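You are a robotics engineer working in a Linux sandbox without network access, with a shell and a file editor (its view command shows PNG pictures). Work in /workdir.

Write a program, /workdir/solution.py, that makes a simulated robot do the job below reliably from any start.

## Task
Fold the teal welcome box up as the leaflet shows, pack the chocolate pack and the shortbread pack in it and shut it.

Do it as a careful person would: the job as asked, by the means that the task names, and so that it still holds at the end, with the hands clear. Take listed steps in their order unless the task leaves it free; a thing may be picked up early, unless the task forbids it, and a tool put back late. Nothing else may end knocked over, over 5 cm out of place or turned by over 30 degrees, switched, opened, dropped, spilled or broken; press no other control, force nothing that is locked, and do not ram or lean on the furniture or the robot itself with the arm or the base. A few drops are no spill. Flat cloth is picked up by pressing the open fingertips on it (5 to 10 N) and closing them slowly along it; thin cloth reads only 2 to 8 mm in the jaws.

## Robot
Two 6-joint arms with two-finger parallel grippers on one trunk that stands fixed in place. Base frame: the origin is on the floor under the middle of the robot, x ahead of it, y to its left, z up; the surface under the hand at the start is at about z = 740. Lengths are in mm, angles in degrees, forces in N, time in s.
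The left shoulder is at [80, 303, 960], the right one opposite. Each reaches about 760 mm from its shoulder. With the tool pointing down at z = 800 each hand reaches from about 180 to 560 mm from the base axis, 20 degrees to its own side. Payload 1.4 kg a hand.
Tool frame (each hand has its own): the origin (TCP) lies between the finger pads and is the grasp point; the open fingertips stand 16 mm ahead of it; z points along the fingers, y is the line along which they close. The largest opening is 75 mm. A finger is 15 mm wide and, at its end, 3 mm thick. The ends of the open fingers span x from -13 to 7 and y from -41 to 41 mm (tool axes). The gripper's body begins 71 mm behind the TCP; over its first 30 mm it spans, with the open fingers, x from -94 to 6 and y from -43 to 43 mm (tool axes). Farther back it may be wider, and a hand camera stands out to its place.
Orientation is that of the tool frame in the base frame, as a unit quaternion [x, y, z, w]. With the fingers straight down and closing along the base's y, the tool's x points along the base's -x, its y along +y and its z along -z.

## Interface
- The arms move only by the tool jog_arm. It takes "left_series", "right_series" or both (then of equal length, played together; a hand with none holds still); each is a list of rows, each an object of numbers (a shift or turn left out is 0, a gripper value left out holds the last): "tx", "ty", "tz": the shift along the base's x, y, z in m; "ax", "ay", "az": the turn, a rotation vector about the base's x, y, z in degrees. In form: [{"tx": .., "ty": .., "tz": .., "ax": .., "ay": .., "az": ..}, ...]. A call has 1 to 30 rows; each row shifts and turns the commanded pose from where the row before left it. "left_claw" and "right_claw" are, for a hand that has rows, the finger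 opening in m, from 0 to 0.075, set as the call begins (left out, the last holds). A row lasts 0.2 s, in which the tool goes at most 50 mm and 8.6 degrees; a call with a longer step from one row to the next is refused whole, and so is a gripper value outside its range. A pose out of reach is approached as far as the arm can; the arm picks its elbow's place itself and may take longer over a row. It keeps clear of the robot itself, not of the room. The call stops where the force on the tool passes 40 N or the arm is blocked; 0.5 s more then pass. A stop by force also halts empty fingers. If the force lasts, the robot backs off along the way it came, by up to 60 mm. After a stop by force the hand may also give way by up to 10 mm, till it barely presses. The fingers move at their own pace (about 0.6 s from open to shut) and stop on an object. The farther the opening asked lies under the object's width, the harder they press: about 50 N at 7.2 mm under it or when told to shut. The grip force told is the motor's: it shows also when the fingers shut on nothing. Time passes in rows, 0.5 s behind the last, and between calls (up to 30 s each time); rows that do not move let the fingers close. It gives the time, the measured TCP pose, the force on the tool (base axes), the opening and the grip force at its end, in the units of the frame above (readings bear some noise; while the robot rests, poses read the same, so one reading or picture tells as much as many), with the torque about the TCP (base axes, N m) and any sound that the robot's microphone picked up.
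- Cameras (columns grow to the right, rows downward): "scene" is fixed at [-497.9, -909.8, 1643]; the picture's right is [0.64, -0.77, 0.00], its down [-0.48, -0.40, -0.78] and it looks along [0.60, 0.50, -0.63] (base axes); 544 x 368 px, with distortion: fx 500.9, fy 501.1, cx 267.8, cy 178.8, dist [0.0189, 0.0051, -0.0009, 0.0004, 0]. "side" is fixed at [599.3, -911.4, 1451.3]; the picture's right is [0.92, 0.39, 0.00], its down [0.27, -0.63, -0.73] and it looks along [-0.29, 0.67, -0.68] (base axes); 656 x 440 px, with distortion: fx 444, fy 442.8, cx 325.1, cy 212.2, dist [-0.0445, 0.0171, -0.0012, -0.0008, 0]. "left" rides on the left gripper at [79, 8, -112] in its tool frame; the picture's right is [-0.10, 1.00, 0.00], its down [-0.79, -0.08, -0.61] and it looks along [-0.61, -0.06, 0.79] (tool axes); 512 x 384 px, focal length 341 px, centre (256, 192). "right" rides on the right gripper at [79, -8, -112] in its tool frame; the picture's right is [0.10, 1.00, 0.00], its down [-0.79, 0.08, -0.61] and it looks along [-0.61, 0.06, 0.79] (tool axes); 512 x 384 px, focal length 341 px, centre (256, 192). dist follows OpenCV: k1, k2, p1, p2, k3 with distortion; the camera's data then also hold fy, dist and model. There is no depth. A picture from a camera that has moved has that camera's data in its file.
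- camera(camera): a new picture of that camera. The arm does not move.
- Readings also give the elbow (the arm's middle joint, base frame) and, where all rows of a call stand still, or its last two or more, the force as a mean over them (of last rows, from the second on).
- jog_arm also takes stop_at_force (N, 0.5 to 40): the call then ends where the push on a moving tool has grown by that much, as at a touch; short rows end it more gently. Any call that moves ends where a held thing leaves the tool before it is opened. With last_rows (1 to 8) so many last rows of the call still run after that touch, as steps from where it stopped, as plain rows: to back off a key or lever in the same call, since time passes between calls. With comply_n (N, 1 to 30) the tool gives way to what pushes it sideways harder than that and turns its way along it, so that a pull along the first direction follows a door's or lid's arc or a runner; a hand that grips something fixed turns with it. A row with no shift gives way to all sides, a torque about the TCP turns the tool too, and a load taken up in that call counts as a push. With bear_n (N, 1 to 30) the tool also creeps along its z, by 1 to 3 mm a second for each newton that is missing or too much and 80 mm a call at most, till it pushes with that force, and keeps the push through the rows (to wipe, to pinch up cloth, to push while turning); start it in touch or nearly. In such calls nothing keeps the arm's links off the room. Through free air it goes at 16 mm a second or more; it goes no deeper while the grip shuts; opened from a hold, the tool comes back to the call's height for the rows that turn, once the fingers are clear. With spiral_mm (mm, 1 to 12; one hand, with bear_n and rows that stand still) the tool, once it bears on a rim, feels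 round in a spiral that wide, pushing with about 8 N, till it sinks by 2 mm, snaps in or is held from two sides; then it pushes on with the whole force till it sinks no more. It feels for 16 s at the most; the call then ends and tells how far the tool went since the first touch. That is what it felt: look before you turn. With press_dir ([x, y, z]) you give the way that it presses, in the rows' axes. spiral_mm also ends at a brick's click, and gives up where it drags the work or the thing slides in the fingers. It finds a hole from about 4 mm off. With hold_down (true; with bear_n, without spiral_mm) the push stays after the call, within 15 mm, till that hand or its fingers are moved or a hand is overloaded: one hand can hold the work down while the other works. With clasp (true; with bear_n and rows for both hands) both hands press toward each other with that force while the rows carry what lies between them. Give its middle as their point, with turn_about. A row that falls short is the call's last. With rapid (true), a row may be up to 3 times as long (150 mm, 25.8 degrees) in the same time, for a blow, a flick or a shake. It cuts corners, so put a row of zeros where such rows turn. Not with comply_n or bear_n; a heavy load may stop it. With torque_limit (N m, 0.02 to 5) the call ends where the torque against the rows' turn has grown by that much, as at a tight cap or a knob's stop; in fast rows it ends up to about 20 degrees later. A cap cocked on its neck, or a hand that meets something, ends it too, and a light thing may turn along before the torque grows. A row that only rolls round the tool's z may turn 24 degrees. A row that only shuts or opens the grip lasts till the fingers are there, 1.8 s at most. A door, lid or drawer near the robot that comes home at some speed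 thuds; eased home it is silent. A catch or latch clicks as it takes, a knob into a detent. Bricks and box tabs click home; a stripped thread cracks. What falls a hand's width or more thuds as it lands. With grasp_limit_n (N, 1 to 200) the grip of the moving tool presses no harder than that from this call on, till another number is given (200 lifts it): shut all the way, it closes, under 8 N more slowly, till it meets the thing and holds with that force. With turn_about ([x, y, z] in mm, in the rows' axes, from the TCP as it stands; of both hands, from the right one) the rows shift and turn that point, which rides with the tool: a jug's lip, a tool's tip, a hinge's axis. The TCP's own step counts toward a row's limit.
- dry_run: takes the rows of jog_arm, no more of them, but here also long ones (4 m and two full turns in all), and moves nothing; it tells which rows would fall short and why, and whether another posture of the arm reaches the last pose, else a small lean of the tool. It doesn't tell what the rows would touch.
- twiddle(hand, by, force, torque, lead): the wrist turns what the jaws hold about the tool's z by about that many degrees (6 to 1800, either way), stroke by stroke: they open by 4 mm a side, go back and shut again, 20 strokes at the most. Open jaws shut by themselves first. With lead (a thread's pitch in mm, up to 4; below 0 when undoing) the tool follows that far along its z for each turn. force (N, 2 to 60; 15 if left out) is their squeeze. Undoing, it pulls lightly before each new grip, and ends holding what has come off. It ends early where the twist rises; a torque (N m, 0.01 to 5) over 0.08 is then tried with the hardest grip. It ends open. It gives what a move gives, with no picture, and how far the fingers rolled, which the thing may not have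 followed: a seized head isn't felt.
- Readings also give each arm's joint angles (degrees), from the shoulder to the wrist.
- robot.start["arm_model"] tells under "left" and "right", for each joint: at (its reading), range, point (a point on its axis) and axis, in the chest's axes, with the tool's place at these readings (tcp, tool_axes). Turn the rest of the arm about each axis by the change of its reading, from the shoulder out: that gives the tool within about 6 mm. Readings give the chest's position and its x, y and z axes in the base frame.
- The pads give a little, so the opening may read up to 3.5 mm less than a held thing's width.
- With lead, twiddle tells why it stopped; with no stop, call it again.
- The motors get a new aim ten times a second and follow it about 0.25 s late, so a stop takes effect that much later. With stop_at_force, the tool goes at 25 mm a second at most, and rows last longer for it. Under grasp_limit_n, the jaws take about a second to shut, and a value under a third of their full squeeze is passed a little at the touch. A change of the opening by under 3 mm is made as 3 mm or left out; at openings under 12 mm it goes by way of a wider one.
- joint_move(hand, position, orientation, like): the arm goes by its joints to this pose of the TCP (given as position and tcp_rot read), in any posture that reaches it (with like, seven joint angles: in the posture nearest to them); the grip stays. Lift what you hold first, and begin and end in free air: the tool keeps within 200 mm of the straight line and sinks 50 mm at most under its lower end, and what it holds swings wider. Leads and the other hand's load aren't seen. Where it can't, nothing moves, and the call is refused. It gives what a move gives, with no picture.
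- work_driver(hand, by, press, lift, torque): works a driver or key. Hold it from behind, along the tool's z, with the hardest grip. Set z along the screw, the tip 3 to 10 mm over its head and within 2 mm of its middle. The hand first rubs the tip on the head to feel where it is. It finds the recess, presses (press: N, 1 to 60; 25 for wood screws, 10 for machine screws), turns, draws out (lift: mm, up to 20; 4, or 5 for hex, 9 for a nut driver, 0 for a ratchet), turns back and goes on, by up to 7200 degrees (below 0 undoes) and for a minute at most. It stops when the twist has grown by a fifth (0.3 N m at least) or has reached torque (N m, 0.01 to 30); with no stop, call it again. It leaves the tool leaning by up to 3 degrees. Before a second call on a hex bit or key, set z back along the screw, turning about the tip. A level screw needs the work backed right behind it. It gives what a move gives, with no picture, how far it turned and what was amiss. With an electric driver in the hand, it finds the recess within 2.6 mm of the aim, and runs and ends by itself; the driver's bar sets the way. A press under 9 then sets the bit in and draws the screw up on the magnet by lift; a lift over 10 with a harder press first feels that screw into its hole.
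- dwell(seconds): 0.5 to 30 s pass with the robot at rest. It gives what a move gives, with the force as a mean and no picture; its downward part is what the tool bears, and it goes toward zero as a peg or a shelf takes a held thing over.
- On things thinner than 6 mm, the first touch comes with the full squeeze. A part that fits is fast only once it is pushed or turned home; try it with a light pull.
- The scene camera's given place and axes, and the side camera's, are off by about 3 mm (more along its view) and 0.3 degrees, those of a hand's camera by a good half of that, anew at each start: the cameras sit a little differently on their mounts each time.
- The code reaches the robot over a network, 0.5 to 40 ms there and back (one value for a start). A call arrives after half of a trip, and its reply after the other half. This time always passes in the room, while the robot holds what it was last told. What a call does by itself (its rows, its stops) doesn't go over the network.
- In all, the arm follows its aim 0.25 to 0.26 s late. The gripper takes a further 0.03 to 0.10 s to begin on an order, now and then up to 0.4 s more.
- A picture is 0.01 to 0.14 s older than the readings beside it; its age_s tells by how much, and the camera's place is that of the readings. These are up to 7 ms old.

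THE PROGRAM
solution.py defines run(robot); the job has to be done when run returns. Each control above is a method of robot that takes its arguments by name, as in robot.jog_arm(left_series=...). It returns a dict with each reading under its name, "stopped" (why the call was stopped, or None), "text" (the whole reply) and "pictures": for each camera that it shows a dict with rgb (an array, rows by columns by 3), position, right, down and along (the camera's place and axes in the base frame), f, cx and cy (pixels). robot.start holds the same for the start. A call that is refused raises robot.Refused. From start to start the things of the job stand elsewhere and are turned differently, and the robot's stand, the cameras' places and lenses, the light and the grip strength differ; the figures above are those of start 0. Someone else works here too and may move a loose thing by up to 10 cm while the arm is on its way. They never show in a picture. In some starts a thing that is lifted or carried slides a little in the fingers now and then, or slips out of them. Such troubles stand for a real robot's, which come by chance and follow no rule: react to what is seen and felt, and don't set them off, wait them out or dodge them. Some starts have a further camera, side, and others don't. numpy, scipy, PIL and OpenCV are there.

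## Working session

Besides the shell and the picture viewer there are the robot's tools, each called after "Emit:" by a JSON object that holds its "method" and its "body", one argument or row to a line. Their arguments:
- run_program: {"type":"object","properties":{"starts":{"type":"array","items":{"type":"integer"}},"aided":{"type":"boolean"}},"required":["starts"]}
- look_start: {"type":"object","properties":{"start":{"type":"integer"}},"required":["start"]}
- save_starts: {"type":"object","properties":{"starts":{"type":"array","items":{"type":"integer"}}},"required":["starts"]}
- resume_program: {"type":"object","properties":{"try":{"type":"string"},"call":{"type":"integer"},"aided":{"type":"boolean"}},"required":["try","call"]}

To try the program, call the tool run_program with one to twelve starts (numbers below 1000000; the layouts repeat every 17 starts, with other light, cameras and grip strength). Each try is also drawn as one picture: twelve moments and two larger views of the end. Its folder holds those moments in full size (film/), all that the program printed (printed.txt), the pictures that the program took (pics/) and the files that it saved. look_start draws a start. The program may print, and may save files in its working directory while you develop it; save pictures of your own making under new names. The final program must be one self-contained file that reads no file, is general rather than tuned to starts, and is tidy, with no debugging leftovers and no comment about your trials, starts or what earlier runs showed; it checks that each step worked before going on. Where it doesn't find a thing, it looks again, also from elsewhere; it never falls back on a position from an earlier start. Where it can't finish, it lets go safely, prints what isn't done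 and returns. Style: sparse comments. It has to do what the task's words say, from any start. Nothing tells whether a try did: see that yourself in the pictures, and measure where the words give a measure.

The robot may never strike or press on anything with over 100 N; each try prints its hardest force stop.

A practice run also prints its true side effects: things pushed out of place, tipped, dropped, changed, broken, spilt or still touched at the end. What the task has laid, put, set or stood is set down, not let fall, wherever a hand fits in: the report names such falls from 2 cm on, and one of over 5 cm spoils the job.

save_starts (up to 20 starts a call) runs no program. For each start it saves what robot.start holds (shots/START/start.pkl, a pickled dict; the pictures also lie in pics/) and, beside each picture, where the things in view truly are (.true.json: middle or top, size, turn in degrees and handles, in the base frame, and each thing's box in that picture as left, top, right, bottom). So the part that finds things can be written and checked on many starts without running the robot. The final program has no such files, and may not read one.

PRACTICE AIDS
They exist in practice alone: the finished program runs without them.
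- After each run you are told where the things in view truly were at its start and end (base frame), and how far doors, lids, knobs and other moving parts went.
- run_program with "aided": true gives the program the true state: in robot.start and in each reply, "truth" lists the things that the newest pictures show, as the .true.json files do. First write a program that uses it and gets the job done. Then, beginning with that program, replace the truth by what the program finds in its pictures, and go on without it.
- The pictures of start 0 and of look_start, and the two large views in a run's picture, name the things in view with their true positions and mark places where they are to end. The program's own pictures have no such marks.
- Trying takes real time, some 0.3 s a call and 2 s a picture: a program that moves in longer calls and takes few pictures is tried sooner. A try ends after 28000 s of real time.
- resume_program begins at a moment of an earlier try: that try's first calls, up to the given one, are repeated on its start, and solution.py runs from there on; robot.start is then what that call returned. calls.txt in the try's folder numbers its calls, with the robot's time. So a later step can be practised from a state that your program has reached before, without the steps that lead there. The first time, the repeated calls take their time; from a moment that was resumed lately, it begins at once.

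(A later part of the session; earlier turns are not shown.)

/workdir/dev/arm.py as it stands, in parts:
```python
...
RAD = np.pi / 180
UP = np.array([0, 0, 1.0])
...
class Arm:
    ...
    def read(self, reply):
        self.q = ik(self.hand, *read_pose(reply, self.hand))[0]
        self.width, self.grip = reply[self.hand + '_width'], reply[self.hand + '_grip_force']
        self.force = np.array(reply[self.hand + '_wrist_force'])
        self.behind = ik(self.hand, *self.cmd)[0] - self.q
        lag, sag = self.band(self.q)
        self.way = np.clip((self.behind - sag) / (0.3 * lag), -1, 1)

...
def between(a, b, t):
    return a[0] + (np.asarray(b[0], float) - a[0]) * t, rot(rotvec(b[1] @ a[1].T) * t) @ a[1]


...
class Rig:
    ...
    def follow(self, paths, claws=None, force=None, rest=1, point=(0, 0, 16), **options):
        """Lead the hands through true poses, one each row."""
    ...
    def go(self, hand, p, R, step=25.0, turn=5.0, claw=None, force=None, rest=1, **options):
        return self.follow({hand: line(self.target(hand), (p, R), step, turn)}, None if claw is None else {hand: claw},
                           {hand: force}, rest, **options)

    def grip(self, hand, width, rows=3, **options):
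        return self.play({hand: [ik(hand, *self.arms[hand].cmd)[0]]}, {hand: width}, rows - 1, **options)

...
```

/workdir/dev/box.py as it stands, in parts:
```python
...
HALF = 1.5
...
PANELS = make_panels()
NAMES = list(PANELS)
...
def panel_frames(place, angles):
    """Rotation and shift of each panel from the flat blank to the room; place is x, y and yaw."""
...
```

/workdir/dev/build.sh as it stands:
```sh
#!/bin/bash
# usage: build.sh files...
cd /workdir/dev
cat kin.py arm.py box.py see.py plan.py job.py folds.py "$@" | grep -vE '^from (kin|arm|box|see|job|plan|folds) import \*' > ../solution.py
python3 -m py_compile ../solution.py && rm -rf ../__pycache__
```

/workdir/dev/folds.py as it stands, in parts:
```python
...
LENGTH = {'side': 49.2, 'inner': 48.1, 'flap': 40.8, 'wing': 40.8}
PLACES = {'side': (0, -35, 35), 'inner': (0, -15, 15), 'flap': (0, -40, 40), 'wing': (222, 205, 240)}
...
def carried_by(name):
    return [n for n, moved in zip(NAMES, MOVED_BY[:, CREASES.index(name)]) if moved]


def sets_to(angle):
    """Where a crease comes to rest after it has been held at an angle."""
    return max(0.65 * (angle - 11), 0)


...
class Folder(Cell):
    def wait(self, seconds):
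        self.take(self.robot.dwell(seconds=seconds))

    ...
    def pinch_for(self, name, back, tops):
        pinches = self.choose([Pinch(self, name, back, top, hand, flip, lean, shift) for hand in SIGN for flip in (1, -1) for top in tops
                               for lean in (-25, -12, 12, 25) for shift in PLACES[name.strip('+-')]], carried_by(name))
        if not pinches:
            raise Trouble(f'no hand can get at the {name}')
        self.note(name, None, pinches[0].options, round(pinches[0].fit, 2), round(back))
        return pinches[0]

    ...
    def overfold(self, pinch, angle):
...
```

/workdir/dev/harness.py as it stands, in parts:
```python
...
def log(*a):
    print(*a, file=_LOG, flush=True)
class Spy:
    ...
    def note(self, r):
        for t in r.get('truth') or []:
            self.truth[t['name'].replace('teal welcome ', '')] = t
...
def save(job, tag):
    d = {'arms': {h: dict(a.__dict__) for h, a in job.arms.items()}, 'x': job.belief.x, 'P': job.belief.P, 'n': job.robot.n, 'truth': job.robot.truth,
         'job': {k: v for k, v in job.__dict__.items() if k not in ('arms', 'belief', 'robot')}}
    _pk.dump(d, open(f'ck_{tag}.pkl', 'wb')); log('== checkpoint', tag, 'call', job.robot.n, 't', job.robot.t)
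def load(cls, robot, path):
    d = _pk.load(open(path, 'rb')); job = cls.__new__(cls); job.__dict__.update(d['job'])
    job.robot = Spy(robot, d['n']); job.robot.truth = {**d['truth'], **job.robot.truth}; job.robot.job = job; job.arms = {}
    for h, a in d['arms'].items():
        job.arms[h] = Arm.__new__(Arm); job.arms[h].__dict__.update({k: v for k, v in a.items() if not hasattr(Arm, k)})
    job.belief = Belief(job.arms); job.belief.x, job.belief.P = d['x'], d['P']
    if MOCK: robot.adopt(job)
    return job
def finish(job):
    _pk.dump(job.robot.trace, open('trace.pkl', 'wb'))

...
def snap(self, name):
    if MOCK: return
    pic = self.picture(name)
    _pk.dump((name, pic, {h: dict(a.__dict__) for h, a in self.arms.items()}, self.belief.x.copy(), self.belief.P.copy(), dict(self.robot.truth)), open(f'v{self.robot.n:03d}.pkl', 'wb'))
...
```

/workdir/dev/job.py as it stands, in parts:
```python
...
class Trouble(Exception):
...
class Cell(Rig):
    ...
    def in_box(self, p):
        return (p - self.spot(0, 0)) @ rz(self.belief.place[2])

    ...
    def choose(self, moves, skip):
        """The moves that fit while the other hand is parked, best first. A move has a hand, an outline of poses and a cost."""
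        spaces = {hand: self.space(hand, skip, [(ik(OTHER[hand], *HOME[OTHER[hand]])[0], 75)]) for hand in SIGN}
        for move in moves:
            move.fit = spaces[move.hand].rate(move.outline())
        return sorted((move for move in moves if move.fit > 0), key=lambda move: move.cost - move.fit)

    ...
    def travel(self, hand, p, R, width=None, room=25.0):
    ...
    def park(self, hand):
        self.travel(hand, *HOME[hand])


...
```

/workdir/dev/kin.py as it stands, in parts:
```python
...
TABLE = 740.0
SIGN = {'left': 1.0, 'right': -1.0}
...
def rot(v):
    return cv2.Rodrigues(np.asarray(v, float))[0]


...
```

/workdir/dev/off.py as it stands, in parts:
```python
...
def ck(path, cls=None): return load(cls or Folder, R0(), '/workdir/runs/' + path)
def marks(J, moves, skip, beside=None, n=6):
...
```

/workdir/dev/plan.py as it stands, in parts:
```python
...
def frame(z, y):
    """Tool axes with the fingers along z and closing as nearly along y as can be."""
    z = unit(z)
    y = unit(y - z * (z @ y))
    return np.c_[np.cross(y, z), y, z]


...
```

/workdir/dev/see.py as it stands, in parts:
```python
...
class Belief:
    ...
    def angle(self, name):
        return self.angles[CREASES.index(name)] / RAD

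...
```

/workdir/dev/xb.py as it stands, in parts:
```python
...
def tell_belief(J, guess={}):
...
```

```bash
cd /workdir/dev; cat plan.py job.py
```

```text
from see import *
from functools import lru_cache
from scipy.spatial import ConvexHull, cKDTree

# ---------------------------------------------------------------- room to move


def surface(corners, step):
    points = [corners]
    for a, b, c in corners[ConvexHull(corners).simplices]:
        n = int(max(np.linalg.norm(b - a), np.linalg.norm(c - a), np.linalg.norm(c - b)) / step) + 1
        i, j = np.indices((n + 1, n + 1)).reshape(2, -1)
        points.append(a + (np.outer(i, b - a) + np.outer(j, c - a))[i + j <= n] / n)
    points = np.vstack(points)
    return points[np.unique(np.round(points / step), axis=0, return_index=True)[1]]


@lru_cache(None)
def hand_cloud(width):
    return np.vstack([surface(piece, 6 if k in (0, 4) else 14) for k, piece in enumerate(hand_pieces(width))])


def arm_spine(hand, q):
    """Points along the links, which are about 42 mm in radius."""
    o, axes, _, _ = chain(hand, q)
    t = np.linspace(0, 1, 6)[:, None]
    return np.vstack([a + (b - a) * t for a, b in ((o[1], o[2]), (o[2], o[3]), (o[3], o[4]))])


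PANEL_CLOUDS = []
for _k in range(len(NAMES)):
    _cells = np.argwhere(BLANK[::5, ::5] == _k)[:, ::-1] * 5.0 - [160, 210]
    PANEL_CLOUDS.append(np.vstack([np.c_[_cells, np.zeros(len(_cells))], EDGE_POINT[EDGE_PANEL == _k]]))


def box_cloud(place, angles):
    return np.vstack([c @ R.T + t for c, R, t in zip(PANEL_CLOUDS, *panel_frames(place, angles))])


def box_distance(points, corners):
    return np.linalg.norm(np.maximum(np.maximum(corners.min(0) - points, points - corners.max(0)), 0), axis=1).min()


MAST = cuboid((-60, -50, 0), (45, 50, 1500))


class Space:
    """What one hand has to keep clear of."""

    def __init__(self, arm, other, postures, things, fixtures):
        """postures: the joint angles and openings that the other arm has or will have."""
        self.arm = arm
        poses = [(*real_fk(other.hand, q, other.cal), width) for q, width in postures]
        self.other_hand = cKDTree(np.vstack([hand_cloud(round(width)) @ R.T + p for p, R, width in poses]))
        self.other_arm = cKDTree(np.vstack([arm_spine(other.hand, q) for q, _ in postures]))
        self.things, self.fixtures = cKDTree(things), cKDTree(fixtures)

    def guarded(self, q, width):
        """Distance of a commanded pose from where the robot's own guard would hold it back."""
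        p, R = fk(self.arm.hand, q)
        local = hand_cloud(round(width))
        return box_distance(local[local[:, 0] < 8] @ R.T + p, PLATFORM) - 43

    def rate(self, poses):
        """How well the hand fits into these poses (position, axes, opening, push): 1 is roomy, under 0 it does not."""
        solved = [self.arm.solve(*pose[:2]) for pose in poses]
        marks = [min(margin for _, margin in solved) / RAD - 6]
        if marks[0] < 0 or max(np.abs(a[0] - b[0]).max() for a in solved for b in solved) > 3.3:
            return -1.0
        work = rest = guard = np.inf
        for (p, R, width, push), (q, _) in zip(poses, solved):
            local = hand_cloud(round(width))
            cloud = local @ R.T + p
            work = min(work, self.things.query(cloud, distance_upper_bound=40)[0].min(), cloud[local[:, 2] < -20, 2].min() - TABLE)
            rest = min(rest, self.gaps(q, width)[1])
            lead = self.arm.strain(q, push)
            guard = min(guard, self.guarded(q, width), self.guarded(q + lead, width))
            marks.append(min((q + lead - Q_LO).min(), (Q_HI - q - lead).min()) / RAD - 3)
        self.marks = np.array([min(marks) / 16, (work - 4) / 14, (rest - 10) / 25, (guard - 8) / 20])
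        return min(self.marks.min(), 1)

    def gaps(self, q, width):
        """Distances to the work and the table, and to the robot and the furniture."""
        p, R = real_fk(self.arm.hand, q, self.arm.cal)
        cloud, spine = hand_cloud(round(width)) @ R.T + p, arm_spine(self.arm.hand, q)

        def near(tree, points, bound=70):
            return min(tree.query(points, distance_upper_bound=bound)[0].min(), bound)
        work = min(near(self.things, cloud), cloud[:, 2].min() - TABLE)
        rest = min(near(self.other_hand, cloud), near(self.other_arm, cloud, 112) - 42, near(self.other_hand, spine, 112) - 42,
                   near(self.other_arm, spine, 154) - 84, near(self.fixtures, cloud), near(self.fixtures, spine, 112) - 42,
                   box_distance(cloud, PLATFORM) - 12, self.guarded(q, width) + 15, box_distance(cloud, MAST), box_distance(spine, MAST) - 42)
        return work, rest


def joint_line(hand, a, b, step=40.0, turn=7.0):
    reach = np.linalg.norm(jacobian(hand, (a + b) / 2) @ (b - a) * [1, 1, 1, 0, 0, 0])
    n = int(np.ceil(max(reach / step, np.abs(b - a).max() / RAD / turn, 1)))
    return [a + (b - a) * (k + 1) / n for k in range(n)]


def frame(z, y):
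    """Tool axes with the fingers along z and closing as nearly along y as can be."""
    z = unit(z)
    y = unit(y - z * (z @ y))
    return np.c_[np.cross(y, z), y, z]


def heading(degrees):
    return np.array([np.cos(degrees * RAD), np.sin(degrees * RAD), 0])


def leaning(toward, lean, spin):
    """Tool axes: fingers down with the camera on the side spin, then tipped by lean so that they point toward a heading."""
    return rot(np.cross(heading(toward), UP) * lean * RAD) @ rz((spin - 180) * RAD) @ DOWN
from plan import *


class Trouble(Exception):
    pass


class Cell(Rig):
    """The robot with what it knows of the table."""

    def __init__(self, robot):
        super().__init__(robot)
        self.belief = Belief(self.arms)
        self.fixtures = np.array([[2000.0, 0, 0]])
        self.packs = {}
        self.random = np.random.default_rng(0)

    def spot(self, x, y, z=0.0):
        """A point of the box's frame (z over the table) in the room."""
        place = self.belief.place
        return rz(place[2]) @ [x, y, z] + [place[0], place[1], TABLE]

    def way(self, x, y, z=0.0):
        return rz(self.belief.place[2]) @ [x, y, z]

    def in_box(self, p):
        return (p - self.spot(0, 0)) @ rz(self.belief.place[2])

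    def space(self, hand, skip=None, postures=None):
        """The room for a hand; for work on the panels in skip, without these and without what lies flat."""
        frames = zip(NAMES, PANEL_CLOUDS, *panel_frames(self.belief.place, self.belief.angles))
        things = [cloud @ R.T + t for name, cloud, R, t in frames if name not in (skip or ())]
        things = np.vstack(things + [pack.cloud() for pack in self.packs.values()] + [[[3000, 0, 1000]]])
        other = self.arms[OTHER[hand]]
        return Space(self.arms[hand], other, postures or [(other.q, other.width)],
                     things if skip is None else things[things[:, 2] > TABLE + 8], self.fixtures)

    def beside(self, move):
        """The room for the other hand during a move."""
        arm = self.arms[move.hand]
        return self.space(OTHER[move.hand], (), [(arm.solve(*pose[:2])[0], pose[2]) for pose in move.outline()])

    def choose(self, moves, skip):
        """The moves that fit while the other hand is parked, best first. A move has a hand, an outline of poses and a cost."""
        spaces = {hand: self.space(hand, skip, [(ik(OTHER[hand], *HOME[OTHER[hand]])[0], 75)]) for hand in SIGN}
        for move in moves:
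            move.fit = spaces[move.hand].rate(move.outline())
        return sorted((move for move in moves if move.fit > 0), key=lambda move: move.cost - move.fit)

    def route(self, hand, goal, width, space=None, room=25.0):
        """Joint rows from here to the goal angles that keep clear of everything, or None."""
        arm, space = self.arms[hand], space or self.space(hand)
        start = arm.aim if arm.synced else arm.q
        width = max(width, arm.width)
        ends = [np.array(space.gaps(q, width)) for q in (start, goal)]

        def raised(q, by):
            p, R = fk(hand, q)
            inward = unit([60 - p[0], 300 * SIGN[hand] - p[1], 0])
            for lean, back in ((0, 0), (10, 0), (20, 0), (20, 40), (30, 80)):
                up, margin = ik(hand, p + by * UP + back * inward, rot(np.cross(UP, inward) * lean * RAD) @ R)
                if margin > 0.05:
                    return up
            return q

        def clear(rows):
            tips = np.array([fk(hand, q)[0] for q in [start] + rows])
            gone = np.r_[0, np.cumsum(np.linalg.norm(np.diff(tips, axis=0), axis=1))][1:]
            for q, s in zip(rows, gone):
                need = np.minimum(room, np.minimum(ends[0] + 0.25 * s, ends[1] + 0.25 * (gone[-1] - s)) - 3)
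                if (np.array(space.gaps(q, width)) < need).any():
                    return False
            return True
        home = ik(hand, *HOME[hand])[0]
        for first, last, via in ((0, 0, []), (0, 60, []), (60, 0, []), (60, 60, []), (120, 120, []), (200, 200, []),
                                 (60, 60, [home]), (140, 140, [home]), (220, 220, [home])):
            stops = [start] + ([raised(start, first)] if first else []) + via + ([raised(goal, last)] if last else []) + [goal]
            if clear([q for a, b in zip(stops, stops[1:]) for q in joint_line(hand, a, b, 20, 5)]):
                return [q for a, b in zip(stops, stops[1:]) for q in joint_line(hand, a, b)]
        return None

    def travel(self, hand, p, R, width=None, room=25.0):
        arm = self.arms[hand]
        if not arm.synced:
            self.sync(arm)
        goal, margin = arm.solve(p, R)
        rows = self.route(hand, goal, arm.width if width is None else width, room=room) if margin > 0.02 else None
        if rows is None:
            raise Trouble(f'the {hand} hand has no free way to {np.round(p)}')
        self.run_rows(hand, rows, width)

    def run_rows(self, hand, rows, width=None):
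        arm = self.arms[hand]
        rows = rows[:-1] + [rows[-1] + 0.3 * (([arm.aim] + rows)[-2] - rows[-1]), rows[-1]]
        moved = rows[-1] - ([arm.aim] * 3 + rows)[-4]
        if self.play({hand: [arm.command(q) for q in rows]}, None if width is None else {hand: width}):
            arm.learn(moved * (moved * arm.push > 0) * (np.abs(arm.push) == 1))

    def picture(self, name):
        return self.robot.camera(camera=name)['pictures'][name]

    def look(self, name):
        return self.belief.update(name, self.picture(name))[1]

    def worth(self, hand, q, blank):
        """How much a picture from these joint angles would tell."""
        belief, arm = self.belief, self.arms[hand]
        kept, arm.q = arm.q, q
        view = belief.view(hand, blank)
        A = belief.sensitivity(hand, blank)
        arm.q = kept
        uv, n, outer, J, _ = visible_edges(view, belief.place, belief.angles)
        if len(uv) < 10:
            return 0.0
        J = J[outer & (sample(view.hidden, uv[:, None])[:, 0] == 0) & view.inside(uv, 100, 15)]
        H = J.T @ J
        noise = np.diag(np.r_[np.full(3, 0.6), np.full(3, 0.12 * RAD), np.zeros(len(H) - 6)] ** 2)
        H = H @ np.linalg.inv(np.eye(len(H)) + noise @ H)
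        return np.linalg.slogdet(np.eye(len(H)) + A @ belief.P @ A.T @ H)[1] * min(1, len(J) / 60)

    def survey(self, hand, at=None, spread=110.0, tries=24):
        """Take the hand's camera where it learns most about the box, and look."""
        arm, space = self.arms[hand], self.space(hand)
        if not arm.synced:
            self.sync(arm)
        blank = dict(rgb=np.zeros((384, 512, 3), np.uint8), f=340.6, cx=256, cy=192)
        unsure = np.sqrt(np.trace(self.belief.P[self.belief.SLOT[hand], self.belief.SLOT[hand]][3:6, 3:6])) > 4 * RAD
        centre = self.spot(0, 30) if at is None else at
        options = []
        for _ in range(600):
            aim = centre + np.r_[self.random.uniform(-spread, spread, 2), 0]
            ahead = np.degrees(np.arctan2(aim[1] - 300 * SIGN[hand], aim[0] - 60))
            R = leaning(ahead + self.random.uniform(-90, 90), self.random.uniform(-10, 40), ahead + 180 + self.random.uniform(-95, 95))
            sight = R @ unit([-0.42, 0, 0.9])
            p = aim - sight * self.random.uniform(210, 360) - R @ arm.mount[0]
            q, margin = ik(hand, p, R)
            if margin > 0.15 and sight[2] < -0.5 and min(space.gaps(q, 75)) > (60 if unsure else 35):
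                options.append((self.worth(hand, q, blank) - 0.7 * np.abs(q - arm.q).max(), len(options), q))
                if len(options) == tries:
                    break
        for _, _, q in sorted(options, reverse=True)[:6]:
            rows = self.route(hand, q, 75, space, 45 if unsure else 25)
            if rows:
                self.run_rows(hand, rows, 75)
                return self.look(hand)
        return 0.0

    def park(self, hand):
        self.travel(hand, *HOME[hand])


OTHER = {'left': 'right', 'right': 'left'}
HOME = {h: (np.array([290, 400 * s, 990.0]), leaning(20 * s, 15, 180 + 20 * s)) for h, s in SIGN.items()}
```

```bash
cd /workdir/dev; cat folds.py harness.py xb.py x7.py x6.py mock.py off.py
```

```text
from job import *

# ---------------------------------------------------------------- folding

LENGTH = {'side': 49.2, 'inner': 48.1, 'flap': 40.8, 'wing': 40.8}
PLACES = {'side': (0, -35, 35), 'inner': (0, -15, 15), 'flap': (0, -40, 40), 'wing': (222, 205, 240)}
STIFFNESS = 90.0


def carried_by(name):
    return [n for n, moved in zip(NAMES, MOVED_BY[:, CREASES.index(name)]) if moved]


def sets_to(angle):
    """Where a crease comes to rest after it has been held at an angle."""
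    return max(0.65 * (angle - 11), 0)


def swung(pose, origin, turn):
    R = rot(turn)
    return origin + R @ (pose[0] - origin), R @ pose[1]


def lowest_corner(R, ys):
    corners = np.array([(x, y, 16.0) for x in (-5, 6) for y in ys])
    return corners[(corners @ R[2]).argmin()]


def bearing(hand, p):
    return np.degrees(np.arctan2(p[1] - 300 * SIGN[hand], p[0] - 60))


def give(cell, hand, pose, push):
    """How far the arm yields to a push."""
    q = ik(hand, *pose)[0]
    return np.linalg.norm(jacobian(hand, q)[:3] @ cell.arms[hand].strain(q, push / 10)) * 10


class Hold:
    """Shut fingers pressing the card on the table."""
    push = -20 * UP

    def __init__(self, cell, hand, x, y, turn, lean, spin):
        self.hand, self.options = hand, (hand, x, y, turn, lean, spin)
        at = cell.spot(x, y, 2 * HALF)
        ahead = bearing(hand, at)
        self.R = leaning(ahead + turn, lean, ahead + spin)
        self.tip = lowest_corner(self.R, (-3, 3))
        self.p = at - self.R @ self.tip
        self.cost = give(cell, hand, (self.p, self.R), self.push) / 300

    def outline(self):
        return [(self.p, self.R, 0, self.push), (self.p + 45 * UP, self.R, 0, 0 * UP)]


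class Pinch:
    """One finger stands on the flat card behind a crease while the other draws the panel up and over."""
    push = -15 * UP

    def __init__(self, cell, name, back, top, hand, flip, lean, shift):
        self.hand, self.flip, self.back, self.top, self.options = hand, flip, back, top, (hand, flip, lean, shift, top)
        _, at, axis, _ = PANELS[name]
        self.length = LENGTH[name.strip('+-')]
        self.axis = cell.way(*axis)
        self.out = np.cross(UP, self.axis)
        self.origin = cell.spot(*(np.add(at, np.abs(axis) * shift)), HALF)
        self.R = frame(-UP + np.tan(lean * RAD) * self.axis, -flip * self.out)
        self.corner = lowest_corner(self.R, [0])[0]
        self.cost = 0.03 * (shift != PLACES[name.strip('+-')][0]) + give(cell, hand, self.pose(top, 50), self.push) / 250 - top / 60

    def inner(self, width):
        return np.array([self.corner, self.flip * (width / 2 + 3), 16])

    def tips(self, arm):
        """Where the readings put the inner and the outer fingertip: out from the crease, and up."""
        p, R = arm.pose()
        tips = np.array([self.inner(arm.width), [self.corner, -self.flip * arm.width / 2, 16]]) @ R.T + p - self.origin
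        return np.c_[tips @ self.out, tips[:, 2]]

    def pose(self, roll, width, height=0.0):
        R = rot(self.axis * roll * RAD) @ self.R
        return self.origin - self.back * self.out + (HALF + height) * UP - R @ self.inner(width), R

    def edge(self, roll, angle):
        """The opening at which the finger meets the panel's edge, and how far behind the tip it does."""
        turn, roll = (angle - roll) * RAD, roll * RAD
        return (self.length * np.cos(turn) + self.back * np.cos(roll) - HALF * np.sin(roll) - 3,
                self.length * np.sin(turn) - self.back * np.sin(roll) - HALF * np.cos(roll))

    def carried(self, roll, depth):
        """The panel's angle if its edge stays this far behind the tip."""
        sine = (depth + self.back * np.sin(roll * RAD) + HALF * np.cos(roll * RAD)) / self.length
        return roll + np.arcsin(min(sine, 1)) / RAD

    def opening(self, angle):
        """The opening at which the fingertip holds the panel at an angle past upright."""
        return (self.back * np.sin(angle * RAD) + HALF * (1 + np.cos(angle * RAD))) / np.sin((angle - self.top) * RAD) - 3

    def outline(self):
        return [(*self.pose(roll, width, height), width, self.push * (height == 0))
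                for roll, width, height in ((-2, 75, 40), (-3, 75, 0), (self.top, 60, 0), (self.top, 20, 0))]


class Drag:
    """Both open fingertips pressing on the card and taking it along."""

    def __init__(self, cell, place, hand, y, spin, lean):
        self.hand, self.options = hand, (hand, y, spin, lean)
        at, now = cell.spot(0, y, 2 * HALF), cell.belief.place
        across = heading(bearing(hand, at) + spin)
        self.R = frame(-UP + np.tan(lean * RAD) * np.cross(across, UP), across)
        self.tip = lowest_corner(self.R, [0])
        self.p, self.centre = at - self.R @ self.tip, cell.spot(0, 0)
        self.shift, self.turn = np.r_[place[:2] - now[:2], 0], (place[2] - now[2] + np.pi) % (2 * np.pi) - np.pi
        self.cost = 0.1 * (abs(y) != 106) + give(cell, hand, (self.p, self.R), -9 * UP) / 200

    def at(self, t, height=0.0):
        p, R = swung((self.p, self.R), self.centre, UP * self.turn * t)
        return p + self.shift * t + height * UP, R

    def outline(self):
        return [(*self.at(t, height), 75, -9 * UP * (height == 0)) for t, height in ((0, 40), (0, 0), (0.5, 0), (1, 0), (1, 40))]


class Folder(Cell):
    def wait(self, seconds):
        self.take(self.robot.dwell(seconds=seconds))

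    def drag(self, place):
        moves = [Drag(self, place, hand, y, spin, lean) for hand in SIGN for y in (-106, 0, 106, 200)
                 for spin in range(0, 360, 30) for lean in (-25, -10, 10, 25)]
        drag = self.choose(moves, ())[0]
        hand = drag.hand
        self.note('drag', None, drag.options)
        self.travel(hand, *drag.at(0, 25), 75)
        self.go(hand, *drag.at(0, -1), 8)
        way = drag.at(1)[0] - drag.p
        n = int(max(np.linalg.norm(way) / 10, abs(drag.turn) / RAD / 2)) + 2
        pull = 3 * way / (np.linalg.norm(way) + 3)
        self.follow({hand: [(*drag.at(0), -9 * UP)] * 2 + [(*drag.at(k / n), pull - 9 * UP) for k in range(n + 1)] + [(*drag.at(1), -9 * UP)]},
                    point=drag.tip)
        self.follow({hand: [drag.at(1, height) for height in (2, 12, 25, 40)]})
        self.belief.place[:] += [*drag.shift[:2], drag.turn]
        self.belief.loosen(6, 4)
        return hand

    def pair(self, moves, skip, spots):
        """The best move together with the other hand's hold on one of the spots."""
        moves = self.choose(moves, skip)[:14]
        holds = self.choose([Hold(self, hand, x, y, turn, lean, spin) for hand in {OTHER[move.hand] for move in moves}
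                             for x, y in spots for turn in (-60, -30, 0, 30, 60) for lean in (20, 40) for spin in (90, 180, 270)], ())
        best = (-np.inf, None, None)
        for move in moves:
            space = self.beside(move)
            for hold in holds:
                if hold.hand != move.hand and min(move.fit, hold.fit) - move.cost - hold.cost > best[0]:
                    fit = min(move.fit, hold.fit, (space.gaps(space.arm.solve(hold.p, hold.R)[0], 0)[1] - 10) / 25)
                    if fit > 0:
                        best = max(best, (fit - move.cost - hold.cost, move, hold), key=lambda b: b[0])
        if best[1] is None:
            raise Trouble('there is no room for both hands')
        self.note('pair', None, best[1].options, round(best[1].fit, 2), best[2].options, round(best[0] + best[1].cost + best[2].cost, 2))
        return best[1:]

    def hold(self, hold):
        hand = hold.hand
        self.travel(hand, hold.p + 30 * UP, hold.R, 0)
        self.go(hand, hold.p - UP, hold.R, 8)
        self.follow({hand: [(hold.p - UP, hold.R, share * hold.push) for share in (0.25, 0.5, 0.75, 1)]}, point=hold.tip)

    def unhold(self, hold):
        self.follow({hold.hand: [(hold.p, hold.R, share * hold.push) for share in (0.6, 0.3, 0)] +
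                     [(hold.p + height * UP, hold.R) for height in (10, 25, 45)]}, point=hold.tip)

    def pinch_for(self, name, back, tops):
        pinches = self.choose([Pinch(self, name, back, top, hand, flip, lean, shift) for hand in SIGN for flip in (1, -1) for top in tops
                               for lean in (-25, -12, 12, 25) for shift in PLACES[name.strip('+-')]], carried_by(name))
        if not pinches:
            raise Trouble(f'no hand can get at the {name}')
        self.note(name, None, pinches[0].options, round(pinches[0].fit, 2), round(back))
        return pinches[0]

    def stand(self, pinch, states, claw=None, share=1.0, **options):
        """Roll and open the hand about its standing fingertip."""
        hand = pinch.hand
        return self.follow({hand: [pinch.pose(roll, width, -1) for roll, width in states]}, None if claw is None else {hand: claw},
                           {hand: share * pinch.push}, point=pinch.inner(states[-1][1]), **options)

    def anchor(self, pinch, rise):
        self.travel(pinch.hand, *pinch.pose(0, 75, rise + 20), 75)
        self.land(pinch.hand, *pinch.pose(0, 75), pinch.inner(75), within=2.5, care=np.outer(pinch.out, pinch.out))
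        self.stand(pinch, [(0, 75)], share=0.5, rest=0)
        self.stand(pinch, [(0, 75)])
        self.note('stand', pinch)

    def level(self, pinch):
        """Roll till the outer fingertip rests on the table. Returns the roll that does it."""
        arm = self.arms[pinch.hand]
        drop = -np.diff(pinch.tips(arm)[:, 1])[0]
        drops = [drop]
        for roll in np.arange(-0.9, -9, -0.9):
            self.stand(pinch, [(roll, 75)], rest=0)
            before, drop = drop, -np.diff(pinch.tips(arm)[:, 1])[0]
            drops.append(drop)
            if drop > 3.6 or drop > 1.2 and drop - before < 0.25:
                break
        self.note('level', pinch, np.array(drops))
        return roll

    def jaws(self, pinch, width, step=9.0):
        """Change the opening in steps, the hand moving so that the standing finger stays."""
        now = self.arms[pinch.hand].width
        for w in np.linspace(now, width, int(abs(width - now) / step) + 2)[1:]:
            self.stand(pinch, [(pinch.top, w)], w, rest=0)

    def leave(self, pinch):
        width = self.arms[pinch.hand].width
        self.stand(pinch, [(pinch.top, width)], share=0.3, rest=0)
        self.follow({pinch.hand: [pinch.pose(pinch.top * (1 - k / 6), width, 12 * k) for k in range(1, 7)]})

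    def carry(self, pinch, angle):
        """Pinch a panel's edge and roll it up. Returns the angle reached, or 0 if the edge was not held."""
        arm = self.arms[pinch.hand]
        start = self.level(pinch) if angle < 8 else -1
        claw, depth = pinch.edge(-2, angle)
        for _ in range(4):
            claw -= 4
            self.stand(pinch, [(start, claw + 2)], claw)
            self.note(f'pinch {claw:.0f}', pinch)
            if arm.grip > 5:
                break
        else:
            return 0
        rolls = np.arange(start, pinch.top + 0.1, (pinch.top - start) / 13)[1:]
        widths = np.array([pinch.edge(max(roll, -2), pinch.carried(max(roll, -2), depth))[0] for roll in rolls])
        widths += claw + 2 - pinch.edge(-2, angle)[0]
        parts = np.floor((claw + 2 - widths) / 2.0).clip(0)
        for k in np.unique(parts):
            self.stand(pinch, list(zip(rolls[parts == k], widths[parts == k] - k)), claw - 3.1 * k, rest=0)
            self.note(f' roll {rolls[parts == k][-1]:.0f}', pinch)
        return pinch.carried(pinch.top, depth) * (arm.grip > 1.5)

    def overfold(self, pinch, angle):
        self.anchor(pinch, pinch.length)
        self.stand(pinch, [(roll, 75) for roll in np.linspace(0, pinch.top, 6)])
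        for a in np.linspace(angle - 36, angle, 3):
            self.jaws(pinch, pinch.opening(a))
            self.note(f'over {a:.0f}', pinch)
            self.wait(3)
        self.wait(6)
        self.note('held', pinch)
        self.jaws(pinch, 70, 14)
        self.leave(pinch)


import pickle as _pk, copy as _cp, os as _os
np.set_printoptions(precision=1, suppress=True, linewidth=200)
_LOG = open('log.txt', 'w'); MOCK = bool(_os.environ.get('MOCK'))
def log(*a):
    print(*a, file=_LOG, flush=True)
class Spy:
    def __init__(self, robot, n=0):
        self._r, self.n, self.start, self.Refused = robot, n, robot.start, robot.Refused
        self.truth, self.trace, self.job, self.t = {}, [], None, 0
        self.note(robot.start)
    def note(self, r):
        for t in r.get('truth') or []:
            self.truth[t['name'].replace('teal welcome ', '')] = t
    def __getattr__(self, name):
        f = getattr(self._r, name)
        def call(**k):
            r = f(**k); self.n += 1; self.note(r); self.t = r.get('time', self.t)
            extra = [l for l in r['text'].split('\n') if not l.startswith(('stops so far', 'time', 'left_', 'right_', 'chest', 'right joints', 'left joints', 'taken', 'stops so far'))]
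            if extra: log('   !', self.n, name, ' | '.join(extra)[:260])
            self.trace.append((self.n, name, k, {a: b for a, b in r.items() if a != 'pictures'}, {h: (a.cmd, a.push.copy(), a.synced) for h, a in self.job.arms.items()} if self.job else None))
            return r
        return call
    SHORT = {'right side': 'side+', 'left side': 'side-', 'right front ear': 'front ear+', 'left front ear': 'front ear-', 'right back ear': 'back ear+', 'left back ear': 'back ear-', 'front wall': 'front', 'wall top': 'top', 'inner wall': 'inner', 'back wall': 'back', 'lid': 'lid', 'lid flap': 'flap', 'right lid wing': 'wing+', 'left lid wing': 'wing-'}
    def angles(self):
        return {s: self.truth['box ' + n]['now'] for n, s in self.SHORT.items() if 'box ' + n in self.truth}
    def tell(self):
        b = self.truth.get('box')
        if not b: return ''
        return f"T {b['centre'][0]:.0f},{b['centre'][1]:.0f} y{b['yaw']:.0f} " + (f"z{b['centre'][2]:.0f} t{b['tilt']} " if b['tilt'] or b['centre'][2] > 743 else '') + ' '.join(f"{k.replace('ront ','').replace('ack ','')}={v:.0f}" for k, v in self.angles().items() if abs(v) > .9)
def save(job, tag):
    d = {'arms': {h: dict(a.__dict__) for h, a in job.arms.items()}, 'x': job.belief.x, 'P': job.belief.P, 'n': job.robot.n, 'truth': job.robot.truth,
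         'job': {k: v for k, v in job.__dict__.items() if k not in ('arms', 'belief', 'robot')}}
    _pk.dump(d, open(f'ck_{tag}.pkl', 'wb')); log('== checkpoint', tag, 'call', job.robot.n, 't', job.robot.t)
def load(cls, robot, path):
    d = _pk.load(open(path, 'rb')); job = cls.__new__(cls); job.__dict__.update(d['job'])
    job.robot = Spy(robot, d['n']); job.robot.truth = {**d['truth'], **job.robot.truth}; job.robot.job = job; job.arms = {}
    for h, a in d['arms'].items():
        job.arms[h] = Arm.__new__(Arm); job.arms[h].__dict__.update({k: v for k, v in a.items() if not hasattr(Arm, k)})
    job.belief = Belief(job.arms); job.belief.x, job.belief.P = d['x'], d['P']
    if MOCK: robot.adopt(job)
    return job
def finish(job):
    _pk.dump(job.robot.trace, open('trace.pkl', 'wb'))

_look = Cell.look
def _logged_look(self, name):
    if MOCK: return 1.0
    pic = self.picture(name)
    _pk.dump((name, pic, {h: dict(a.__dict__) for h, a in self.arms.items()}, self.belief.x.copy(), self.belief.P.copy(), dict(self.robot.truth)), open(f'v{self.robot.n:03d}.pkl', 'wb'))
    v, share = self.belief.update(name, pic)
    log('look', self.robot.n, name, round(share, 2), self.belief.place[:2], round(self.belief.place[2] / RAD, 1), ' '.join(f"{k.replace('ront ','').replace('ack ','')}={self.belief.angle(k):.0f}" for k in CREASES if abs(self.belief.angle(k)) > .9), '|', self.robot.tell())
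    return share
Cell.look = _logged_look
def snap(self, name):
    if MOCK: return
    pic = self.picture(name)
    _pk.dump((name, pic, {h: dict(a.__dict__) for h, a in self.arms.items()}, self.belief.x.copy(), self.belief.P.copy(), dict(self.robot.truth)), open(f'v{self.robot.n:03d}.pkl', 'wb'))
Cell.snap = snap
def _note(self, tag, P=None, *more):
    s = ''
    if isinstance(P, Pinch):
        A = self.arms[P.hand]; t = P.tips(A)
        s = f"in {t[0]} out {t[1]} w {A.width} g {A.grip}"
    elif P in SIGN:
        A = self.arms[P]; p, R = A.pose(); s = f'tip {self.in_box(p + 16 * R[:, 2])} w {A.width} F {A.force}'
    log(self.robot.n, tag, s, *more, self.robot.tell())
Cell.note = _note
def tell_belief(J, guess={}):
    if MOCK:
        for n, a in guess.items(): J.belief.expect(n, a, 1.5)
        return
    J.snap('scene')
    for n, a in J.robot.angles().items(): J.belief.expect(n, a, 1.5)
    b = J.robot.truth['box']; d = np.array(b['centre'][:2]) - J.belief.place[:2]
    J.belief.place[:2] += d; J.belief.place[2] = b['yaw'] * RAD; J.belief.loosen(2, 1)
def panel(J, name, goal, n=6):
    L = LENGTH[name.strip('+-')]; a = 0
    for k in range(n):
        if a > 55: break
        P = J.pinch_for(name, 78 - 6 - L * np.cos(a * RAD), (25,))
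        J.anchor(P, L * np.sin(a * RAD))
        r = J.carry(P, a)
        if r - P.top > 33: J.jaws(P, 14, 7); J.note('shut', P); r = 110
        if r: J.wait(6)
        J.jaws(P, 75, 16); J.leave(P)
        tell_belief(J, {name: sets_to(r)}); a = J.belief.angle(name)
    if a > 55:
        P = J.pinch_for(name, 72 - L * np.cos(a * RAD), (25, 35))
        J.overfold(P, goal); tell_belief(J, {name: sets_to(goal)}); J.note('done')
    J.park(P.hand)
def run(robot):
    J = load(Folder, robot, '/workdir/runs/024_start10/ck_placed.pkl'); robot = J.robot
    try:
        panel(J, 'side-', 136)
        save(J, 'side')
    except Trouble as e: log(e)
    finally: finish(J)
def run(robot):
    J = load(Cell, robot, '/workdir/runs/014_start10/ck_ready.pkl'); robot = J.robot; B = J.belief
    L, A = J.arms['left'], J.arms['right']
    def tip(A, o): p, R2 = A.pose(); return J.in_box(p + R2 @ o)
    out = J.way(-1, 0)
    R = frame(-UP - .25 * out + np.tan(30 * RAD) * J.way(0, -1), -out); o = tipoff(R, 0, 0)
    def pose(a, r=27, off=0):
        c, s = np.cos(a * RAD), np.sin(a * RAD)
        return J.spot(-91.5 - r * c - (4.5 + off) * s, 25, 1.5 + r * s - (4.5 + off) * c) - R @ o, R
    def st(tag): log(tag, tip(A, o), A.force, np.degrees(A.behind), robot.tell())
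    home = J.spot(-132, 25, 28) - R @ o, R
    log(A.solve(*home)[1])
    J.go('right', *home, 10); st('at')
    for a, f, wait in ((128, 4, 20), (128, 4, 0), (128, 4, 0), (128, 4, 0), (128, 4, 0), (128, 4, 20), (100, 2, 0), (100, 2, 0), (138, 5, 20)):
        path = [(*pose(b, 37), f * b / a * (-np.sin(b * RAD) * out + np.cos(b * RAD) * UP)) for b in np.linspace(60, a, 10)]
        J.follow({'right': path}, point=o); st(f'fold {a}')
        if wait: robot.dwell(seconds=wait); st('wait')
        J.follow({'right': [pose(b, 28, 0) for b in np.linspace(a, 70, 8)] + [home]}); st('  free')
    J.snap('right'); J.snap('scene')
    save(J, 'end'); finish(J)
import os, sys, runpy, time, numpy as np
os.environ['MOCK'] = '1'; os.makedirs('/tmp/mock', exist_ok=True); os.chdir('/tmp/mock')
from scipy.spatial.transform import Rotation as Rot
G = runpy.run_path('/workdir/solution.py')
class Mock:
    class Refused(Exception): pass
    def __init__(s): s.start = {}; s.t = 0; s.n = 0
    def adopt(s, job): s.job = job; s.w = {h: a.width for h, a in job.arms.items()}
    def reply(s):
        r = {'stopped': None, 'text': '', 'time': s.t}; s.n += 1
        for h, a in s.job.arms.items():
            p, R = G['fk'](h, a.aim)
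            r.update({h + '_position': p, h + '_tcp_rot': Rot.from_matrix(R).as_quat(), h + '_width': s.w[h], h + '_wrist_force': [0, 0, 0], h + '_grip_force': 9})
        return r
    def jog_arm(s, **k):
        for h in s.w:
            if h + '_claw' in k: assert 0 <= k[h + '_claw'] <= .075 and h + '_series' in k; s.w[h] = max(k[h + '_claw'] * 1000, 2)
            s.t += .2 * len(k.get(h + '_series', []))
        return s.reply()
    def joint_move(s, **k): return s.reply()
    def dwell(s, seconds): s.t += seconds; return s.reply()
m = Mock(); t = time.time()
try: G['run'](m)
finally: print('mock calls', m.n, 'sim', round(m.t), 'real', round(time.time() - t))
# offline access to a checkpoint
import os, runpy, numpy as np
os.environ['MOCK'] = '1'; os.makedirs('/tmp/mock', exist_ok=True); os.chdir('/tmp/mock')
G = runpy.run_path('/workdir/solution.py'); G = G['run'].__globals__; globals().update({k: v for k, v in G.items() if not k.startswith('__')})
class R0:
    start = {}; Refused = Exception
    def adopt(s, j): pass
def ck(path, cls=None): return load(cls or Folder, R0(), '/workdir/runs/' + path)
def marks(J, moves, skip, beside=None, n=6):
    out = []
    for m in moves:
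        other = J.arms[OTHER[m.hand]]
        poses = beside.outline() if beside else [(*HOME[other.hand], 75)]
        S = J.space(m.hand, skip, [(other.solve(*p[:2])[0], p[2]) for p in poses]); S.marks = np.full(4, -9.)
        f = S.rate(m.outline()); out.append((f - m.cost, m.options, round(f, 2), round(m.cost, 2), np.round(S.marks, 2).tolist()))
    for o in sorted(out, key=lambda o: -o[0])[:n]: print(*o[1:])
```

View /workdir/start0/pics/000_side.png

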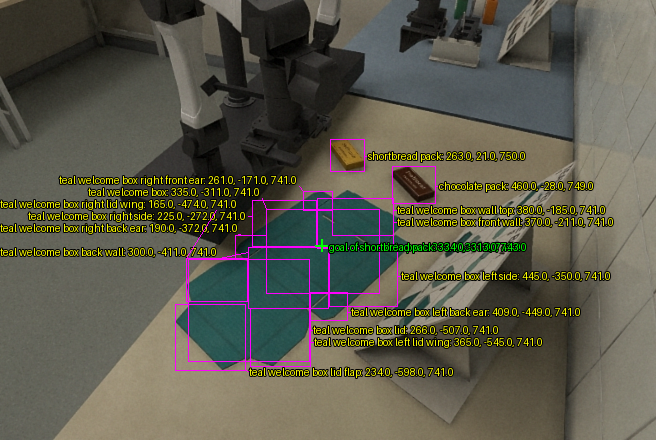

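```bash
cd /workdir/dev; python3 - <<'E'
s = open('folds.py').read()
s = s.replace('''class Drag:
''', '''class Grasp:
    """A panel held by its faces and turned about its crease, between the angles low and high."""

    def __init__(self, cell, name, low, high, hand, flip, lean, shift):
        self.hand, self.low, self.high, self.options = hand, low, high, (hand, flip, lean, shift, low, high)
        parent, at, axis, _ = PANELS[name]
        R, t = (part[NAMES.index(parent)] for part in panel_frames(cell.belief.place, cell.belief.angles))
        self.length = LENGTH[name.strip('+-')]
        self.origin = R @ [*np.add(at, np.abs(axis) * shift), 0] + t
        self.axis, self.normal = R @ [*axis, 0], R[:, 2]
        self.out = np.cross(self.normal, self.axis)
        self.R = frame(-self.out * np.cos(lean * RAD) + self.axis * np.sin(lean * RAD), flip * self.normal)
        self.tip = np.array([6.0 if self.R[:, 0] @ self.out < 0 else -5.0, 0, 16])
        self.cost = 0.03 * (shift != PLACES[name.strip('+-')][0]) + abs(lean) / 200 + (low - high) / 60

    def along(self, angle):
        return self.out * np.cos(angle * RAD) + self.normal * np.sin(angle * RAD)

    def pose(self, angle, depth=18.0):
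        R = rot(self.axis * angle * RAD) @ self.R
        return self.origin + self.along(angle) * (self.length - depth) - R @ self.tip, R

    def scoop(self, angle, width, gap=6.0):
        """The open hand with its outer finger down behind the edge of a low panel, and how deep the edge lies."""
        R, back, face = self.pose(self.low)[1], self.along(self.low), self.along(self.low + 90)
        tip = self.origin + self.along(angle) * self.length - self.along(angle + 90) * HALF - gap * face
        depth = min((tip[2] - 3 * face[2] - TABLE) / back[2], 20)
        return tip - depth * back + width / 2 * face - R @ self.tip, R, depth

    def outline(self):
        p, R, _ = self.scoop(20, 44)
        return [(p + 40 * self.along(self.low), R, 44, 0 * UP), (p, R, 44, 0 * UP)] + [
            (*self.pose(angle), 3, 0 * UP) for angle in np.linspace(self.low, self.high, 4)]


class Drag:
''')
s += '''
    def grasp_for(self, name, lows, highs):
        grasps = self.choose([Grasp(self, name, low, high, hand, flip, lean, shift) for hand in SIGN for flip in (1, -1)
                              for low in lows for high in highs for lean in (-45, -30, -15, 0, 15, 30, 45)
                              for shift in PLACES[name.strip('+-')]], carried_by(name))
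        if not grasps:
            raise Trouble(f'no hand can take hold of the {name}')
        self.note(name, None, grasps[0].options, round(grasps[0].fit, 2))
        return grasps[0]

    def seize(self, grasp, angle):
        """Take a panel that rests at this angle by its faces."""
        hand, width = grasp.hand, 44
        p, R, depth = grasp.scoop(angle, width)
        back = grasp.along(grasp.low)
        self.travel(hand, p + 45 * back, R, width)
        self.go(hand, p + (depth + 4) * back, R, 8)
        self.note('above', hand, self.in_box(p + (depth + 4) * back + 16 * R[:, 2]), depth)
        self.go(hand, p, R, 6)
        self.note('down', hand, self.in_box(p + 16 * R[:, 2]))
        for share, claw in ((0.35, 30), (0.7, 16), (1, 0)):
            self.follow({hand: [between((p, R), grasp.pose(grasp.low, depth), share)]}, {hand: claw})
            self.note('close', hand)
        return depth

    def bend(self, grasp, depth, start, end):
        angles = np.linspace(start, end, int(abs(end - start) / 5) + 2)[1:]
        self.follow({grasp.hand: [grasp.pose(angle, depth) for angle in angles]})
        self.note(f'bend {end:.0f}', grasp.hand)

    def release(self, grasp, depth, angle):
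        self.grip(grasp.hand, 30)
        self.note('open', grasp.hand)
        self.go(grasp.hand, *grasp.pose(angle, -25), 12)
'''
open('folds.py', 'w').write(s)
E
cat > x7.py <<'E'
def run(robot):
    J = load(Folder, robot, '/workdir/runs/026_start10/ck_side.pkl'); robot = J.robot
    try:
        name = 'side-'
        tell_belief(J, {name: 25})
        G = J.grasp_for(name, (55, 62), (115, 130, 142))
        depth = J.seize(G, J.belief.angle(name)); J.snap(G.hand)
        J.bend(G, depth, G.low, G.high); J.wait(8); J.snap('scene'); J.note('held')
        rest = sets_to(G.high)
        J.bend(G, depth, G.high, rest + 4); J.release(G, depth, rest)
        tell_belief(J, {name: rest}); J.note('done'); save(J, 'up')
        P = J.pinch_for(name, 72 - 49 * np.cos(rest * RAD) - 8, (25, 35))
        J.overfold(P, 152); tell_belief(J, {name: sets_to(152)}); J.note('done')
        J.park(P.hand)
        save(J, 'side')
    except Trouble as e: log(e)
    finally: finish(J)
E
./build.sh harness.py xb.py x7.py && python3 mock.py && cut -c1-150 /tmp/mock/log.txt
```

```text
mock calls 0 sim 0 real 2
no hand can take hold of the side-
```

```bash
cd /workdir/dev; cat > o2.py <<'E'
exec(open('/workdir/dev/off.py').read())
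J = ck('026_start10/ck_side.pkl')
print(J.belief.place, J.fixtures.shape, J.fixtures[:, 0].min())
name='side-'
for low, high in ((55,115),(62,115),(70,115),(62,142)):
    print(low, high)
    marks(J, [Grasp(J, name, low, high, hand, flip, lean, shift) for hand in SIGN for flip in (1, -1) for lean in (-60,-45, -30, -15, 0, 15, 30, 45,60) for shift in PLACES['side']], carried_by(name), n=4)
E
python3 o2.py
```

```text
[349.  -24.    3.1] (810, 3) 555.0
55 115
('left', 1, 0, 0, 55, 115) -1.0 -1.0 [-9.0, -9.0, -9.0, -9.0]
('left', -1, 0, 0, 55, 115) -1.0 -1.0 [-9.0, -9.0, -9.0, -9.0]
('right', 1, 0, 0, 55, 115) -1.0 -1.0 [-9.0, -9.0, -9.0, -9.0]
('right', -1, 0, 0, 55, 115) -1.0 -1.0 [-9.0, -9.0, -9.0, -9.0]
62 115
('left', 1, 0, 0, 62, 115) -1.0 -0.88 [-9.0, -9.0, -9.0, -9.0]
('left', -1, 0, 0, 62, 115) -1.0 -0.88 [-9.0, -9.0, -9.0, -9.0]
('right', 1, 0, 0, 62, 115) -1.0 -0.88 [-9.0, -9.0, -9.0, -9.0]
('right', -1, 0, 0, 62, 115) -1.0 -0.88 [-9.0, -9.0, -9.0, -9.0]
70 115
('right', 1, -45, 35, 70, 115) 0.78 -0.49 [0.92, 0.78, 1.39, 6.87]
('right', 1, -45, 0, 70, 115) 0.7 -0.53 [0.7, 0.78, 1.39, 6.93]
('left', -1, 45, -35, 70, 115) 0.61 -0.49 [0.61, 0.78, 1.49, 6.3]
('right', 1, -45, -35, 70, 115) 0.4 -0.49 [0.4, 0.78, 1.37, 6.99]
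62 142
('left', 1, 0, 0, 62, 142) -1.0 -1.33 [-9.0, -9.0, -9.0, -9.0]
('left', -1, 0, 0, 62, 142) -1.0 -1.33 [-9.0, -9.0, -9.0, -9.0]
('right', 1, 0, 0, 62, 142) -1.0 -1.33 [-9.0, -9.0, -9.0, -9.0]
('right', -1, 0, 0, 62, 142) -1.0 -1.33 [-9.0, -9.0, -9.0, -9.0]
```

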